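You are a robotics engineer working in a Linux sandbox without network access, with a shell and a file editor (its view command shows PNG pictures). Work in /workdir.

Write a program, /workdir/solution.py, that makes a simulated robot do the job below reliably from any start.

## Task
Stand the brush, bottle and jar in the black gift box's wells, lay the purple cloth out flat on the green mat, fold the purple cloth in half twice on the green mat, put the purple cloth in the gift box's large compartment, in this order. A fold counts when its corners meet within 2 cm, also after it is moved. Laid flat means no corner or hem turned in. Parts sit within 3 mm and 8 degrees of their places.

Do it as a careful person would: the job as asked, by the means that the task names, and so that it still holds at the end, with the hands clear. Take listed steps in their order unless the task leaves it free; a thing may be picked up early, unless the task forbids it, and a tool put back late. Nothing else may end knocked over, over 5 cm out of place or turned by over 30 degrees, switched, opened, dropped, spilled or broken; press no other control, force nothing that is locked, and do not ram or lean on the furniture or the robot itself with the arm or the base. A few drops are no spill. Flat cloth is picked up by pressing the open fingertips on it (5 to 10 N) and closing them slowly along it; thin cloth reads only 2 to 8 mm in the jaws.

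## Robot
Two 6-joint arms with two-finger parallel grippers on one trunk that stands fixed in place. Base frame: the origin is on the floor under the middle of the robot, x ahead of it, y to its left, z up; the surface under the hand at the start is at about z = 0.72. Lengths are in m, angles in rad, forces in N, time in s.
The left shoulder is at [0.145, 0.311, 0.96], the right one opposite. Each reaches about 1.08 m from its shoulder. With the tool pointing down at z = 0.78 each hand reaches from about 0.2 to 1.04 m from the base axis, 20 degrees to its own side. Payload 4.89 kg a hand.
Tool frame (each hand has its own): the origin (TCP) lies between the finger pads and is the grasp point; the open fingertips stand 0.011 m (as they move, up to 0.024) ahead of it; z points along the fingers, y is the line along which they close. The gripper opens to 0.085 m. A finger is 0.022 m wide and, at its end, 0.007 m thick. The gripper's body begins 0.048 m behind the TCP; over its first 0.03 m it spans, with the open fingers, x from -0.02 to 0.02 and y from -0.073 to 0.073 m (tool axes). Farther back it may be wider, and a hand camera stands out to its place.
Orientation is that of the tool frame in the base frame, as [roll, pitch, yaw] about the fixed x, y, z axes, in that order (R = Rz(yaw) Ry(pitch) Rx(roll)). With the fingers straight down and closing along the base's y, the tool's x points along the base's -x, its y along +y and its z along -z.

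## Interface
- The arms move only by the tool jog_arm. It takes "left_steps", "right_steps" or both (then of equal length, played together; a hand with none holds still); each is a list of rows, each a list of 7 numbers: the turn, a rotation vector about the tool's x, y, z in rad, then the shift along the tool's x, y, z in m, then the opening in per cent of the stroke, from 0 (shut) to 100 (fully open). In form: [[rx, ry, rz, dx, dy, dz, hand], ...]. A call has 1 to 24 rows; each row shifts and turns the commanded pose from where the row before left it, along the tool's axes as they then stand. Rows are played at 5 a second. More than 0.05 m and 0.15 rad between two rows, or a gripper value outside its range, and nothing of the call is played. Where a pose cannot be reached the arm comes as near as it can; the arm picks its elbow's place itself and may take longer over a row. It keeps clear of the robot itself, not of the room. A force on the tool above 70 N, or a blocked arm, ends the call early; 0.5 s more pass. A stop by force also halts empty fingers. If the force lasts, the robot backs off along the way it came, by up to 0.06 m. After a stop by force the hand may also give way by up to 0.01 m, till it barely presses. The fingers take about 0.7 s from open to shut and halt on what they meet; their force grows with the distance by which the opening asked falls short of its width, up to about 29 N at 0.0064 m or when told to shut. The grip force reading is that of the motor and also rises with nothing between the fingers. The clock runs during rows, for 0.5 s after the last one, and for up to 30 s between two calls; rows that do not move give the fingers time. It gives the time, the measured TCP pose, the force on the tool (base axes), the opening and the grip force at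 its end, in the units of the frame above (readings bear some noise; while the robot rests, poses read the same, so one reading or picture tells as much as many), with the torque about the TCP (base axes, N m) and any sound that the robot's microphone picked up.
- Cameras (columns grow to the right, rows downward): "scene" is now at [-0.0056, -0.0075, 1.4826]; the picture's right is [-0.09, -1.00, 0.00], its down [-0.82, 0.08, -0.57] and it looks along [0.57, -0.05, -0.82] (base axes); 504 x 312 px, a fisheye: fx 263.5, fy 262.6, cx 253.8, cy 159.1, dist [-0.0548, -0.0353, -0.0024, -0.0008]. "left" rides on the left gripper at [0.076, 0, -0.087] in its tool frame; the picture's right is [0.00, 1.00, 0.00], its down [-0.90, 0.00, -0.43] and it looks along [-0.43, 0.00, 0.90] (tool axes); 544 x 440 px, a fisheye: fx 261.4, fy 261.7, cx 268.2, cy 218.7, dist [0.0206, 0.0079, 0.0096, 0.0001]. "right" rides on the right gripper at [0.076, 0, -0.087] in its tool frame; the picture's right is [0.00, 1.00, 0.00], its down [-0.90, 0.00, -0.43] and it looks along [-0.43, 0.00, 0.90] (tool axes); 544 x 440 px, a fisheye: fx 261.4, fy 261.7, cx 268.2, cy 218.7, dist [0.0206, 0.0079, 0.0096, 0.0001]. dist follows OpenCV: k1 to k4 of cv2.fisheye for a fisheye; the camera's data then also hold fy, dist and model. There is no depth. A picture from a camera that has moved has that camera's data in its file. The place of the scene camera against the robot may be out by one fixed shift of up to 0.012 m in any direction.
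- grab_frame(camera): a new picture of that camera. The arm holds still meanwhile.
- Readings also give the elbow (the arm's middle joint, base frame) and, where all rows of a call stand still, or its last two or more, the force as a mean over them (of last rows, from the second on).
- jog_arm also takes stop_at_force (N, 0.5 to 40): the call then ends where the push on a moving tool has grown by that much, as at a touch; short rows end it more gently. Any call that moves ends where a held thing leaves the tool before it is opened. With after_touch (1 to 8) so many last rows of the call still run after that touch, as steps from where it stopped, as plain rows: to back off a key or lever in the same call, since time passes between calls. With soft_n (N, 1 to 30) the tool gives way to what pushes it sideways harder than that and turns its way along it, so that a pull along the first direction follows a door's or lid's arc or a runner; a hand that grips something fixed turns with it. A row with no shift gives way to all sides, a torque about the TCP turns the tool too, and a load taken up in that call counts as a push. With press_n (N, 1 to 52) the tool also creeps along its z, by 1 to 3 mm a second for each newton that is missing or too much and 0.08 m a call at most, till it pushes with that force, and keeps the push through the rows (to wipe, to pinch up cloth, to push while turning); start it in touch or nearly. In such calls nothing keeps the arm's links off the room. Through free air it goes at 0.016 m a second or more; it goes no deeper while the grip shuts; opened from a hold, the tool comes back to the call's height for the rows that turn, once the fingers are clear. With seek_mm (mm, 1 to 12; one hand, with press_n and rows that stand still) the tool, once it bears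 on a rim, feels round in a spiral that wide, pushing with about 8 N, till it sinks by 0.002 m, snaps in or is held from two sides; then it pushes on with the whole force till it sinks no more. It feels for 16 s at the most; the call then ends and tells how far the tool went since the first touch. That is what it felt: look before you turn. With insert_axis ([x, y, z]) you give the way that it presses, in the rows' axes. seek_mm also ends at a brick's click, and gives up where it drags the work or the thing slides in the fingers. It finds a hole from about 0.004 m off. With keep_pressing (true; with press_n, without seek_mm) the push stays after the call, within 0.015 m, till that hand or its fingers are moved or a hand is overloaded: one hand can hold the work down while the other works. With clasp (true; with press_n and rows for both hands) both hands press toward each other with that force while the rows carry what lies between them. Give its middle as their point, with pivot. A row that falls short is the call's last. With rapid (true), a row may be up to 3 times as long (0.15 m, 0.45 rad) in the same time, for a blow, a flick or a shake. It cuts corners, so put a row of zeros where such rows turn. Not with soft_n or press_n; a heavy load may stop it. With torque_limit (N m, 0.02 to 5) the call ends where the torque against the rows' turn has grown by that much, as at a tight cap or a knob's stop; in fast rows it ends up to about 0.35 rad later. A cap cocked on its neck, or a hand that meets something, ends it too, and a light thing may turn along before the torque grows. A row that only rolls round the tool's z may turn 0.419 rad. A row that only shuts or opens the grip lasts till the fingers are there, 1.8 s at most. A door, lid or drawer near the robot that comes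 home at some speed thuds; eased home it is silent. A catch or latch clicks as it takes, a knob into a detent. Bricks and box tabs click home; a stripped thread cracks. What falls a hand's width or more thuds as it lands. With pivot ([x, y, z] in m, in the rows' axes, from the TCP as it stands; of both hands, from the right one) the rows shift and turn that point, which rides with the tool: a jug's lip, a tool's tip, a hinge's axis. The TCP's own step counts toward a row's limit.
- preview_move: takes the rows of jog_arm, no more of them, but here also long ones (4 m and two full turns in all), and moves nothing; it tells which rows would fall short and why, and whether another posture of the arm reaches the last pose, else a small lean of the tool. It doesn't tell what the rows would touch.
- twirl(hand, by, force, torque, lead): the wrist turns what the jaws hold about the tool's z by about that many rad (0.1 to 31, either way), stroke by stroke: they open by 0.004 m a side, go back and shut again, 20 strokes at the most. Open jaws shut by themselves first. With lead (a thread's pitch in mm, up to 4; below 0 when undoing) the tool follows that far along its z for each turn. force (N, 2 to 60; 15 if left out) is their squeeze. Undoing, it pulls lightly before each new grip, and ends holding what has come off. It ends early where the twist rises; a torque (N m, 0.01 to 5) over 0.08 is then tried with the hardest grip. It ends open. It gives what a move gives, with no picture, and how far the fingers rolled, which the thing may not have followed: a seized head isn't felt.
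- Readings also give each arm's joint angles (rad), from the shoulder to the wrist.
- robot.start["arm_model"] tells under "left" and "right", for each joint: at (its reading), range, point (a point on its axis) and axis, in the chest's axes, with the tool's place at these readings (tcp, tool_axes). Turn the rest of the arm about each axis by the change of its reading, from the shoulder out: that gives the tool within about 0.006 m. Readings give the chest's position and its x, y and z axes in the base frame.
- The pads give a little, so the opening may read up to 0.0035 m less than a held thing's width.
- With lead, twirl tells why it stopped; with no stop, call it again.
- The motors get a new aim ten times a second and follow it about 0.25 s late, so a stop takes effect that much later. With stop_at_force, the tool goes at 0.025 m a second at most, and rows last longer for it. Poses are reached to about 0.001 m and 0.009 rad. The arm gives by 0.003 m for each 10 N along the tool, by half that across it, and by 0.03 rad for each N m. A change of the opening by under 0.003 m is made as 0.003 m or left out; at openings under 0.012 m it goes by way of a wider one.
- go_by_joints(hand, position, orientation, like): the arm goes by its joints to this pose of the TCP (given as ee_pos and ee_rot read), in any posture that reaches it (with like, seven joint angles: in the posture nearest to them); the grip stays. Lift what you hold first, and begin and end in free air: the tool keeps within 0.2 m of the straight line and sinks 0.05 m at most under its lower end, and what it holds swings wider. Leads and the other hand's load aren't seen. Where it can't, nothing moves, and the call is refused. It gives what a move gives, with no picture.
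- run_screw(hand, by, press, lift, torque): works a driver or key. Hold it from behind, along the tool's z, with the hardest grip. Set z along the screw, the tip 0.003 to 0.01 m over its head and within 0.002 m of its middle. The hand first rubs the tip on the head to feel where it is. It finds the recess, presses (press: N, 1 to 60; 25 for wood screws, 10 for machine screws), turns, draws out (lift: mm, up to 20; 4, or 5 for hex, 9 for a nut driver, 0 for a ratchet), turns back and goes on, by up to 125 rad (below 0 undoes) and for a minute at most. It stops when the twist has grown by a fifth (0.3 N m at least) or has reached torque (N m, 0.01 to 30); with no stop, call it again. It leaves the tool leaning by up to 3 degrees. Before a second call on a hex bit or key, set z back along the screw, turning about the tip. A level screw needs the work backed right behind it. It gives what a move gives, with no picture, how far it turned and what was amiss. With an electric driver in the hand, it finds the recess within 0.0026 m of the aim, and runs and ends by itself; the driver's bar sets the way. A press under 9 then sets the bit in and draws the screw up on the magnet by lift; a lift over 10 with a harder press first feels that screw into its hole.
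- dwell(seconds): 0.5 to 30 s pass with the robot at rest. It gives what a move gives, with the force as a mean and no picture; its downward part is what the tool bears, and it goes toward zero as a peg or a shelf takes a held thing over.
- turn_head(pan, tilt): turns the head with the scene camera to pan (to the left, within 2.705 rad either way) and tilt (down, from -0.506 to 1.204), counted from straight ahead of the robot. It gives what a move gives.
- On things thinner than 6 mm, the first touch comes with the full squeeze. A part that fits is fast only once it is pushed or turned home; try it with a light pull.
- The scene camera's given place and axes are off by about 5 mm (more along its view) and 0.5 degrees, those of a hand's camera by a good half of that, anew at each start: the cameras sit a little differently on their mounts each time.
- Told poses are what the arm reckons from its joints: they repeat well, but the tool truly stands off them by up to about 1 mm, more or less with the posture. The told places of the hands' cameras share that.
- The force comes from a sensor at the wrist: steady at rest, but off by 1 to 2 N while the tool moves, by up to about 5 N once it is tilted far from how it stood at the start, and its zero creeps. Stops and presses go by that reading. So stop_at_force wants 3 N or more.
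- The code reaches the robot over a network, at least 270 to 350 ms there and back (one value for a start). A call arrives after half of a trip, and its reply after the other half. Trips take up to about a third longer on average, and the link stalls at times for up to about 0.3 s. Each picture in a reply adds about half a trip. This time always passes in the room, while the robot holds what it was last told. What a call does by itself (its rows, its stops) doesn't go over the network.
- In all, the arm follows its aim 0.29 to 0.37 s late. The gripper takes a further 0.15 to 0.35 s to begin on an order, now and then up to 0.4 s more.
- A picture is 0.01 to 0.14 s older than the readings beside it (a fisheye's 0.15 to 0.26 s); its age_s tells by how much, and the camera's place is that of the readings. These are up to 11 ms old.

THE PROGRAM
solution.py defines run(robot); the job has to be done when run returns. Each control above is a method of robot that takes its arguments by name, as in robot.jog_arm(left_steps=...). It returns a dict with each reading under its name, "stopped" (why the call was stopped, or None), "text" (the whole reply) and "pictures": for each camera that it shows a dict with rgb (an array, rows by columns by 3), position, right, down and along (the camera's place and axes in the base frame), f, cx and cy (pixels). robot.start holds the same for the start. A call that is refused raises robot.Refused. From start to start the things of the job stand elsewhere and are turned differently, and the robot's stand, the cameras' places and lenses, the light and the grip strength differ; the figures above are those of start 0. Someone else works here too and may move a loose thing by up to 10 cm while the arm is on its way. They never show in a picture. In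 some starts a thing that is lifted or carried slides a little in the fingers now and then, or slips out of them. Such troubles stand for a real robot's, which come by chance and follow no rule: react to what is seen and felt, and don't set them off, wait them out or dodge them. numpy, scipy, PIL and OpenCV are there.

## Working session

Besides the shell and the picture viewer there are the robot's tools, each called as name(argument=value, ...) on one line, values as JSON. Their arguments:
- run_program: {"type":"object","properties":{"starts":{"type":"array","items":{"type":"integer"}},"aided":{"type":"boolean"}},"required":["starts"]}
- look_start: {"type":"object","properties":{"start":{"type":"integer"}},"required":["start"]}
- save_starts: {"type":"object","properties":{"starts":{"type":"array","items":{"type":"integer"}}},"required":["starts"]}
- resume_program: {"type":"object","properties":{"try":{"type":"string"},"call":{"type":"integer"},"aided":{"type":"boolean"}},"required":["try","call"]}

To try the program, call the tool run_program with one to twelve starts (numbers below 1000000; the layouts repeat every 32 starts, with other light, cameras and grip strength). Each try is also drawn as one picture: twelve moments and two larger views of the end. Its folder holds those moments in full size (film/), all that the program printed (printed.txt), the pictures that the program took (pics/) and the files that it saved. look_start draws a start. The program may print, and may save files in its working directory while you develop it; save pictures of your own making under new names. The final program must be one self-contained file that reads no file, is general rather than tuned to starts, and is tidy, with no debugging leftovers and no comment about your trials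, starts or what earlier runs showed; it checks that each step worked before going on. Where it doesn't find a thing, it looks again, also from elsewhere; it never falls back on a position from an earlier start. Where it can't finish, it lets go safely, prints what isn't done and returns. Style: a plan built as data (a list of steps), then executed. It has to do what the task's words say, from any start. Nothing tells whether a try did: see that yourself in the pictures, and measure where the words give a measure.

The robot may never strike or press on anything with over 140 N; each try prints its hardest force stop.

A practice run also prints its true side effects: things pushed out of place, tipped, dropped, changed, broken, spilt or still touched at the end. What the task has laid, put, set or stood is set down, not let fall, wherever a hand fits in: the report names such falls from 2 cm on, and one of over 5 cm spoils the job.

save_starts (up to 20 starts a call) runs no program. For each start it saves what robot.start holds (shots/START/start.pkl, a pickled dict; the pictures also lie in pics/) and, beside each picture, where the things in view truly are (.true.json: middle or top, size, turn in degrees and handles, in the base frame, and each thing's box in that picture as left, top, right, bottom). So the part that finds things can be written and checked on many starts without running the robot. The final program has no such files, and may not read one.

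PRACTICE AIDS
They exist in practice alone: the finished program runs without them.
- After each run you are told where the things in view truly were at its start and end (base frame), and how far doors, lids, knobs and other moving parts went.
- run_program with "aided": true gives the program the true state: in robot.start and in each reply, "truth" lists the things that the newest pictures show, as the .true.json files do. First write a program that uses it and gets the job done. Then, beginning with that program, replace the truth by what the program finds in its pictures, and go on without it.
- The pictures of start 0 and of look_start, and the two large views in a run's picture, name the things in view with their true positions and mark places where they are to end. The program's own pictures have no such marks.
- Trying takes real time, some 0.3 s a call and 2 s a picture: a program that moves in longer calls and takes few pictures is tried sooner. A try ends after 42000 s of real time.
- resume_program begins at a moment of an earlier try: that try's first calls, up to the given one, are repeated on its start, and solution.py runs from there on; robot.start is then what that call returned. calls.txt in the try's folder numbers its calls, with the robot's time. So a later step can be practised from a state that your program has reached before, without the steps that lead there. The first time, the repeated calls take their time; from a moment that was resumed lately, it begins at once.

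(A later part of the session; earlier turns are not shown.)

View /workdir/v/a.png

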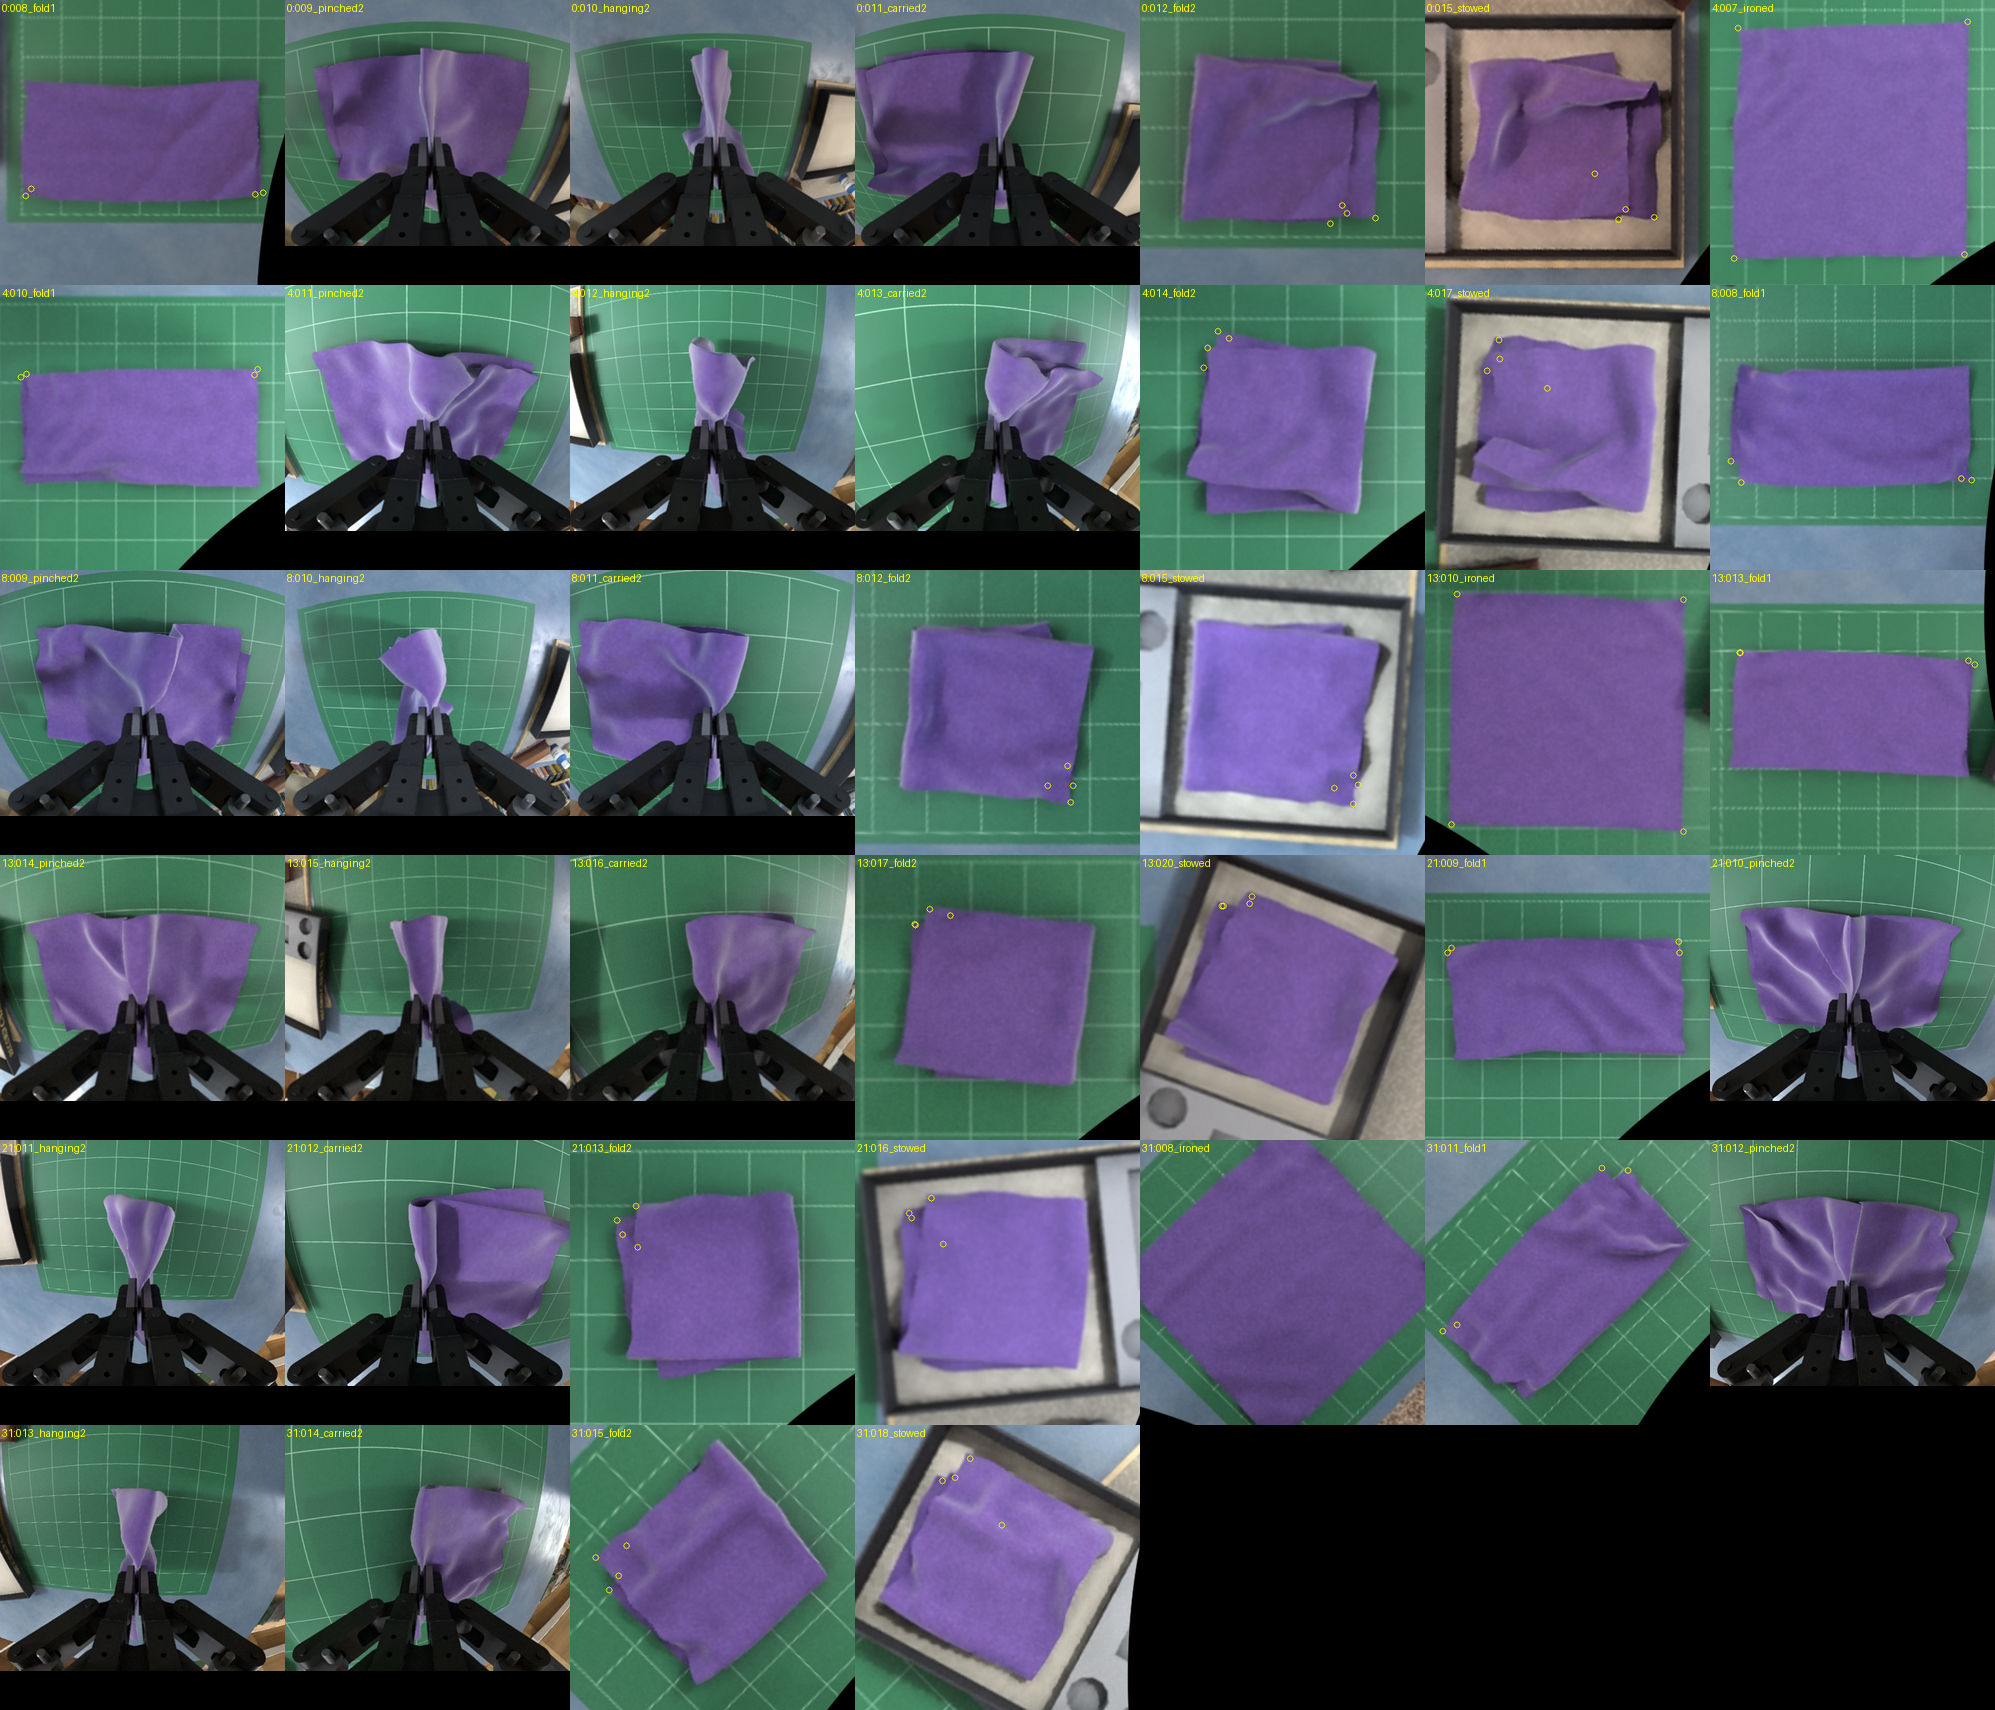

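```bash
cd /workdir
FLOW=1 python dev/grid.py 016 166 'kite|hem' 6,9,16,19,20,25; for s in 6 9 16 19 20 25; do echo "== $s"; grep -E "TROUBLE|SHORT|stopped|rough v|best hem|nip" runs/016_start$s/log.txt | sed -E 's/ *nip (.).*from (0\.0[0-9]*) holds ([0-9.e-]+) .*/ \1\3/; s/^ *[0-9.]+ ([lr][0-9.-]+)$/\1/; s/ *best hem ([0-9.]+) \(([-0-9.]+), array\(\[ *([-0-9.]+).*float64\(([0-9.]+)\)\)/ H(turn \2 lead \3 doubt \4)/; s/ *best hem.*None/ H-/; s/rough v [0-9]* open ([0-9.]*).*sides (\[[0-9 ]*\]).*/ROUGH \1 \2/; s/stopped stopped in row [0-9]* //' | cut -c1-70 | tr '\n' ' ' | sed 's/  */ /g'; echo; done
```

```text
(1992, 830)
== 6
l0.0033 r0.0023 183.4 H(turn 0.69 lead -1. doubt 1.21) l0.0036 r0.0036 230.8 H(turn -1.15 lead -1. doubt 2.1) l0.0033 r0.0023 282.1 H- l0.002 r0.0026 l0.0036 r0.0026 427.2 H(turn -0.55 lead -1. doubt 0.88) l0.004 r0.0023 479.3 H- l0.0033 r0.0033 550.2 H- l0.0036 r0.0109 624.5 H(turn -0.28 lead -1. doubt 1.25) l0.0043 l0.005 r0.0023 
== 9
l0.006 r0.0043 191.6 H(turn 0.03 lead -1. doubt 0.94) l0.0024 r0.0019 245.4 H(turn -1.68 lead -1. doubt 0.42) l0.0024 r0.0029 269.4 TROUBLE the arms would get in each other's way 282.1 H(turn -0.03 lead -1. doubt 1.59) l0.0043 r0.0024 337.9 H(turn -1.59 lead -1. doubt 0.64) l0.0029 r0.0029 366.2 TROUBLE the purple cloth slipped from the fingers r0.0031 414.3 SHORT {'right': (array([ 0.547, 0.136, 0.756, -0.676, 0.005, r0.0041 443.2 H(turn 0.39 lead -1. doubt 1.5) l0.0029 r0.0084 476.7 TROUBLE the purple cloth slipped from the fingers l0.0029 r0.0036 r0.0031 586.0 H- l0.0036 r0.0036 
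== 16
 126.0 H- r0.0105 l0.0027 201.9 H(turn -0.73 lead -1. doubt 0.71) l0.0023 r0.002 256.8 H(turn 0.06 lead 1. doubt 1.11) l0.0023 r0.0023 310.3 H(turn -0.05 lead -1. doubt 0.53) l0.0023 r0.0023 364.6 H(turn 0.04 lead 1. doubt 1.19) l0.002 r0.0023 420.3 best hem -0.04 (-0.09, array([-1., 0.]), np.float64(0.49) l0.0023 r0.0023 r0.0074 r0.002 534.1 SHORT {'left': (array([ 0.522, -0.496, 0.756, -1.769, -0.086, l0.0027 565.3 H(turn -0.11 lead -1. doubt 0.93) l0.0 596.0 SHORT {'left': (array([ 0.538, -0.376, 0.754, -2.251, 0.036, l0.0031 r0.0031 633.0 H(turn -0.04 lead 1. doubt 0.56) l0.0023 r0.002 682.8 (right hand): the held thing left the tool; the commanded pose 682.8 TROUBLE it slipped from the fingers 
== 19
 117.1 H- r0.002 l0.0029 190.9 H(turn 0.76 lead -1. doubt 0.53) l0.002 r0.0023 243.8 best hem -0.69 (0.02, array([ 1., -0.]), np.float64(0.22)) l0.0023 r0.002 300.2 ROUGH 0.94 [250 287 276 267] 300.2 best hem -0.12 (-0.01, array([-1., 0.]), np.float64(0.31) l0.0023 r0.0023 355.5 best hem -0.15 (-0.04, array([ 1., -0.]), np.float64(0.63) l0.0029 r0.0023 412.2 ROUGH 0.91 [226 283 262 232] 412.2 H(turn 0.06 lead -1. doubt 0.46) l0.0017 r0.0023 467.8 best hem -0.26 (-0.05, array([ 1., -0.]), np.float64(0.53) l0.0032 r0.002 524.5 ROUGH 0.94 [244 286 270 230] 524.5 best hem -0.08 (0.01, array([-1., 0.]), np.float64(0.35)) l0.0009 l0.0023 r0.0023 588.4 best hem -0.27 (-0.07, array([ 1., -0.]), np.float64(0.47) l0.0029 r0.0023 645.6 ROUGH 0.97 [286 288 267 281] 690.0 TROUBLE there is no room to pinch the purple cloth 
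== 20
r0.0059 l0.0028 179.7 TROUBLE the arms would get in each other's way 191.9 H- r0.0028 l0.0071 267.1 H(turn 0.28 lead -0.9999 doubt 0.56) l0.0015 r0.0028 319.0 best hem -0.56 (-0.03, array([0.9999, 0.0106]), np.float64 l0.0028 r0.0019 373.8 ROUGH 0.96 [285 283 284 279] 373.8 best hem -0.32 (-0.04, array([0.9999, 0.0106]), np.float64 l0.0031 r0.0025 429.6 ROUGH 0.92 [290 263 264 264] 429.6 H(turn -0.03 lead -0.9999 doubt 0.52) l0.0025 r0.0025 482.0 best hem -0.41 (0.02, array([0.9999, 0.0106]), np.float64( l0.0028 r0.0025 537.2 ROUGH 0.95 [275 264 270 267] 537.2 H(turn -0.04 lead -0.9999 doubt 0.74) l0.0019 r0.0025 592.9 best hem -0.18 (-0.0, array([0.9999, 0.0106]), np.float64( l0.0031 r0.0028 
== 25
l0.0049 137.8 TROUBLE the purple cloth slipped from the fingers l0.0049 r0.0041 l0.0032 r0.0051 l0.0 l0.0035 r0.0024 389.1 H(turn 0.93 lead -1. doubt 1.76) l0.0065 r0.0024 440.5 H(turn -0.66 lead 1. doubt 1.55) l0.0035 r0.0027 489.0 H(turn 0.17 lead -1. doubt 1.03) l0.0032 r0.0024 538.9 H(turn -0.02 lead 1. doubt 0.9) l0.0027 r0.0019 588.4 H(turn -0.04 lead -1. doubt 1.3) l0.0032 r0.0024 l0.0097 r0.0032 
```

View /workdir/v/a.png

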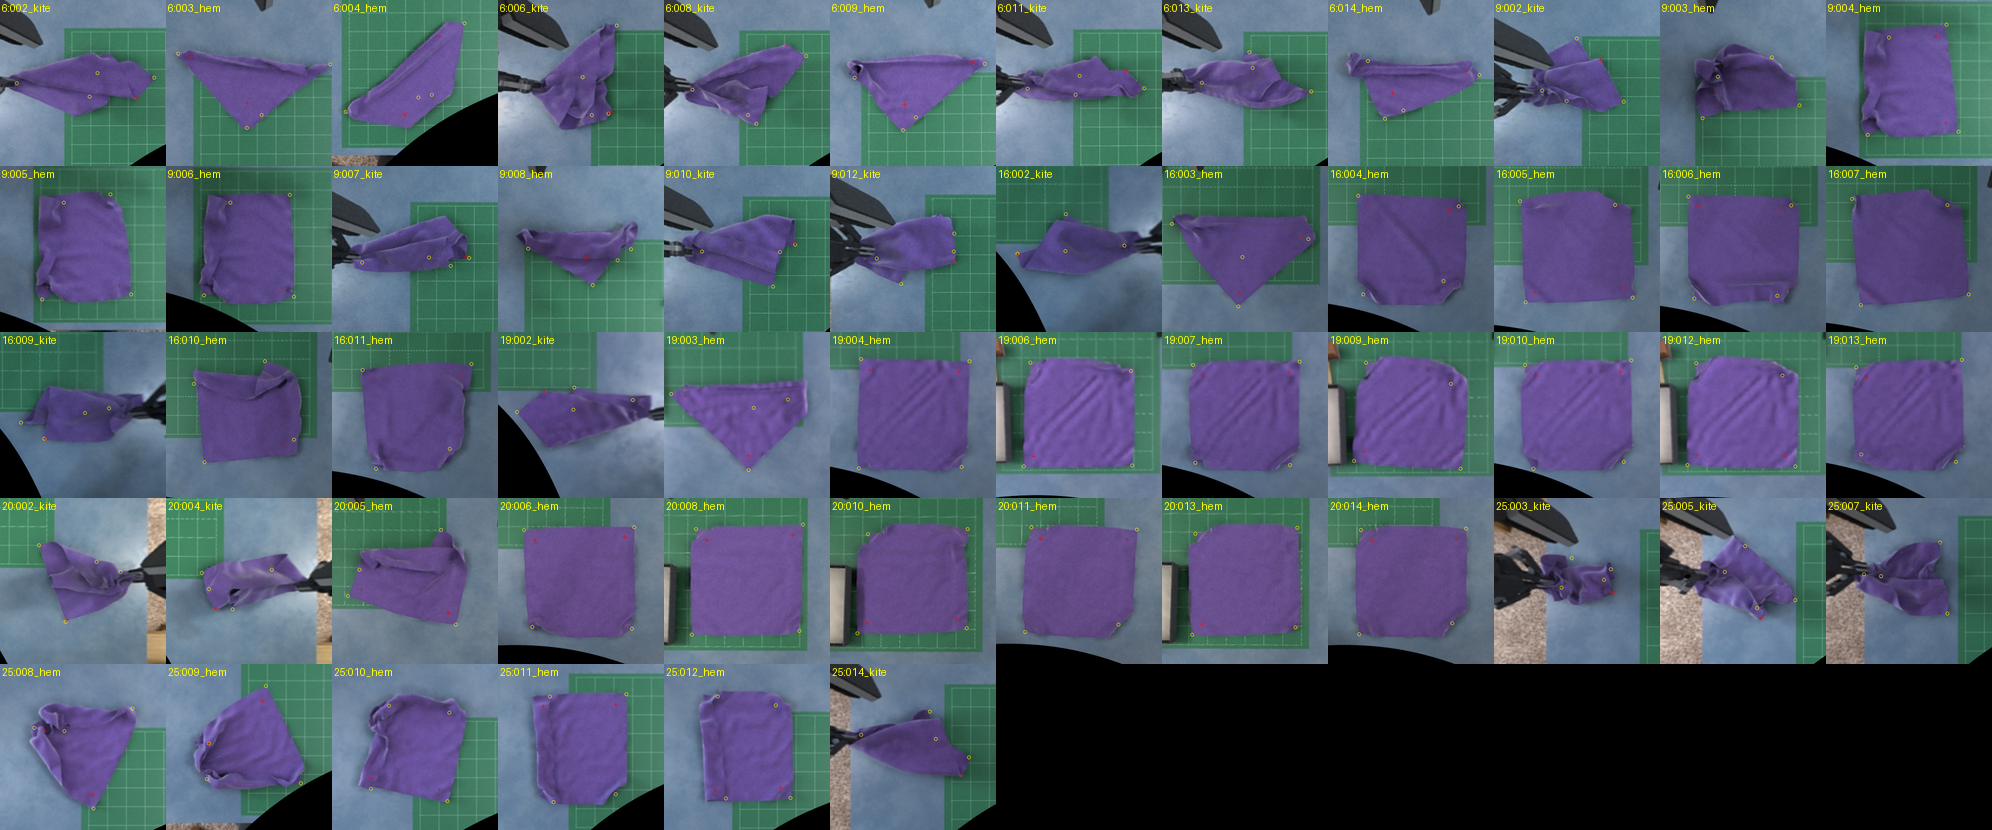

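```bash
cd /workdir && wc -l dev/*.py && cat dev/core.py
```

```text
    12 dev/aid.py
   227 dev/arms.py
   141 dev/base.py
   217 dev/cloth.py
   199 dev/core.py
    99 dev/dbg.py
    30 dev/e1.py
    34 dev/e10.py
    43 dev/e11.py
    23 dev/e2.py
    51 dev/e3.py
   123 dev/e4.py
   118 dev/e5.py
   275 dev/e6.py
    37 dev/e7.py
    16 dev/e8.py
    23 dev/e9.py
   126 dev/fold.py
    19 dev/grid.py
    16 dev/mont.py
    33 dev/off.py
   207 dev/old13_cloth.py
    99 dev/old13_fold.py
   180 dev/old13_pinch.py
   308 dev/old_cloth.py
   257 dev/old_core.py
   154 dev/old_pinch.py
    78 dev/old_sheet.py
   207 dev/parts.py
   198 dev/pinch.py
   181 dev/room.py
    92 dev/sheet.py
  1743 dev/sol_013.py
   249 dev/things.py
  5815 total
import contextlib
import copy
import itertools
from collections import namedtuple

import cv2
import numpy as np
from scipy import ndimage, optimize
from scipy.spatial.transform import Rotation

HANDS = ("left", "right")
OTHER = {"left": "right", "right": "left"}
TABLE = 0.72
UP = np.array([0.0, 0.0, 1.0])


class Trouble(Exception):
    """A step did not work out and has to be taken up again."""


# ---------------------------------------------------------------- geometry

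def unit(v):
    v = np.asarray(v, float)
    return v / (np.linalg.norm(v) + 1e-12)


def length(v):
    return float(np.linalg.norm(v))


def wrap(angle, period=2 * np.pi):
    return (angle + period / 2) % period - period / 2


def heading(angle):
    return np.array([np.cos(angle), np.sin(angle)])


def bearing(v):
    return float(np.arctan2(v[1], v[0]))


def leftward(v):
    return np.array([-v[1], v[0]])


def turned(vector):
    return Rotation.from_rotvec(vector).as_matrix()


def at_height(xy, z):
    xy = np.asarray(xy, float)
    return np.concatenate([xy, np.full(xy.shape[:-1] + (1,), z)], -1)


class Frame:
    """A place with three axes."""

    def __init__(self, place, axes):
        self.place, self.axes = np.asarray(place, float), np.asarray(axes, float)

    def __call__(self, points):
        return np.asarray(points, float) @ self.axes.T + self.place

    def __mul__(self, other):
        return Frame(self(other.place), self.axes @ other.axes)

    def inverse(self):
        return Frame(-self.place @ self.axes, self.axes.T)

    def nudged(self, change):
        """Shifted by the first three numbers and turned by the last three, in the base's axes."""
        return Frame(self.place + change[:3], turned(change[3:]) @ self.axes)

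    def tilt(self):
        return float(np.arccos(np.clip(self.axes[2, 2], -1, 1)))


def pose(xy, z, yaw=0.0, lean=(0.0, 0.0)):
    """A hand's pose: its place, the way its camera faces, and the way its fingers lean off plumb."""
    return np.array([xy[0], xy[1], z, yaw, lean[0], lean[1]], float)


def shifted(q, xy=(0.0, 0.0), z=0.0, yaw=0.0):
    return q + pose(xy, z, yaw)


def frame_of(q):
    return Frame(q[:3], turned([q[5], -q[4], 0.0]) @ turned(UP * q[3]) @ np.diag([-1.0, 1.0, -1.0]))


def pose_of(frame):
    along = frame.axes[:, 2]
    lean = unit(along[:2]) * np.arccos(np.clip(-along[2], -1, 1))
    plumb = turned([-lean[1], lean[0], 0.0]) @ frame.axes
    return pose(frame.place, frame.place[2], bearing(-plumb[:2, 0]), lean)


def refine(misfit, start, steps, rounds, scale=np.inf):
    """Gauss-Newton on misfit(x), which counts less and less beyond `scale`."""
    x = np.array(start, float)
    for _ in range(rounds):
        now = misfit(x)
        slopes = np.stack([misfit(x + step) - now for step in np.diag(steps)], 1)
        weights = 1 / np.sqrt(1 + (now / scale) ** 2)
        change = np.linalg.lstsq(slopes * weights[:, None], -now * weights, rcond=1e-4)[0]
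        x += change / max(1.0, np.abs(change).max() / 12) * steps
        if np.abs(change).max() < 0.1:
            break
    return x


# ---------------------------------------------------------------- cameras

class View:
    """One fisheye picture with its camera's place."""

    ANGLES = np.linspace(0.0, 1.35, 1400)

    def __init__(self, picture, opening=None):
        self.rgb = np.ascontiguousarray(picture["rgb"])
        self.place = np.array(picture["position"], float)
        self.axes = np.array([picture["right"], picture["down"], picture["along"]], float).T
        self.focal = np.array([picture["f"], picture.get("fy", picture["f"])], float)
        self.middle = np.array([picture["cx"], picture["cy"]], float)
        self.dist = np.array(picture.get("dist", np.zeros(4)), float)
        self.opening = opening

    def remounted(self, error):
        """The same view from a camera that sits off by `error` (shift and turn in its own axes)."""
        view = copy.copy(self)
        view.place, view.axes = self.place + self.axes @ error[:3], self.axes @ turned(error[3:])
        return view

    def _bend(self, t):
        k, s = self.dist, t * t
        return t * (1 + s * (k[0] + s * (k[1] + s * (k[2] + s * k[3]))))

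    def project(self, points):
        q = (np.asarray(points, float) - self.place) @ self.axes
        r = np.hypot(q[..., 0], q[..., 1]) + 1e-12
        t = np.minimum(np.arctan2(r, q[..., 2]), self.ANGLES[-1])
        return q[..., :2] * (self._bend(t) / r)[..., None] * self.focal + self.middle

    def cast(self, points, z):
        """Where the points appear on the level z."""
        rays = np.asarray(points, float) - self.place
        return (self.place + rays * ((z - self.place[2]) / np.minimum(rays[..., 2:], -1e-3)))[..., :2]

    def sample(self, image, points):
        px = self.project(points).astype(np.float32)
        return cv2.remap(image, px[..., 0], px[..., 1], cv2.INTER_LINEAR)

    def tints(self):
        """The logarithms of red over green, of blue over green, and of the brightness."""
        red, green, blue = np.log(cv2.GaussianBlur(self.rgb.astype(np.float32), (0, 0), 0.7) + 6).transpose(2, 0, 1)
        return red - green, blue - green, (red + green + blue) / 3

    def shows(self, points):
        """Which of the points lie in the picture, and not behind the camera's own gripper."""
        rows, columns = self.rgb.shape[:2]
        px = self.project(points)
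        across, down = np.moveaxis((px - self.middle) / self.focal, -1, 0)
        seen = (px > 1).all(-1) & (px < (columns - 2, rows - 2)).all(-1) & (np.hypot(across, down) < 1.03)
        if self.opening is not None:
            across, gap = np.abs(across), self.opening / 0.27
            seen &= (down < 0.05 + 0.7 * self.opening) | (across < gap - 0.02) & (down < 0.52) \
                | (across > gap + 0.14 + 1.2 * np.maximum(down - 0.1, 0)) & (down < 0.3)
        return seen


class Chart:
    """A square grid on a level; its columns run along x, its rows along y."""

    def __init__(self, centre, half, cell, z=TABLE):
        self.cell, self.z = cell, z
        self.size = int(round(2 * half / cell))
        self.origin = np.asarray(centre[:2], float) - half
        self.points = at_height(self.place(np.stack(np.meshgrid(*[np.arange(self.size)] * 2), -1)), z)

    def place(self, cells):
        return self.origin + np.asarray(cells, float) * self.cell

    def cells(self, xy):
        return (np.asarray(xy, float) - self.origin) / self.cell

    def patches(self, mask):
        """The outlines of the mask's patches with their areas, largest first."""
        outlines = cv2.findContours(mask.astype(np.uint8), cv2.RETR_EXTERNAL, cv2.CHAIN_APPROX_NONE)[0]
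        found = [(self.place(outline[:, 0]), cv2.contourArea(outline) * self.cell ** 2) for outline in outlines]
        return sorted(found, key=lambda patch: -patch[1])


def rectangle_round(points):
    """The corners of the least rectangle round the points, anticlockwise."""
    corners = cv2.boxPoints(cv2.minAreaRect((points * 1000).astype(np.float32))).astype(float) / 1000
    return corners if leftward(corners[1] - corners[0]) @ (corners[2] - corners[1]) > 0 else corners[::-1]
```

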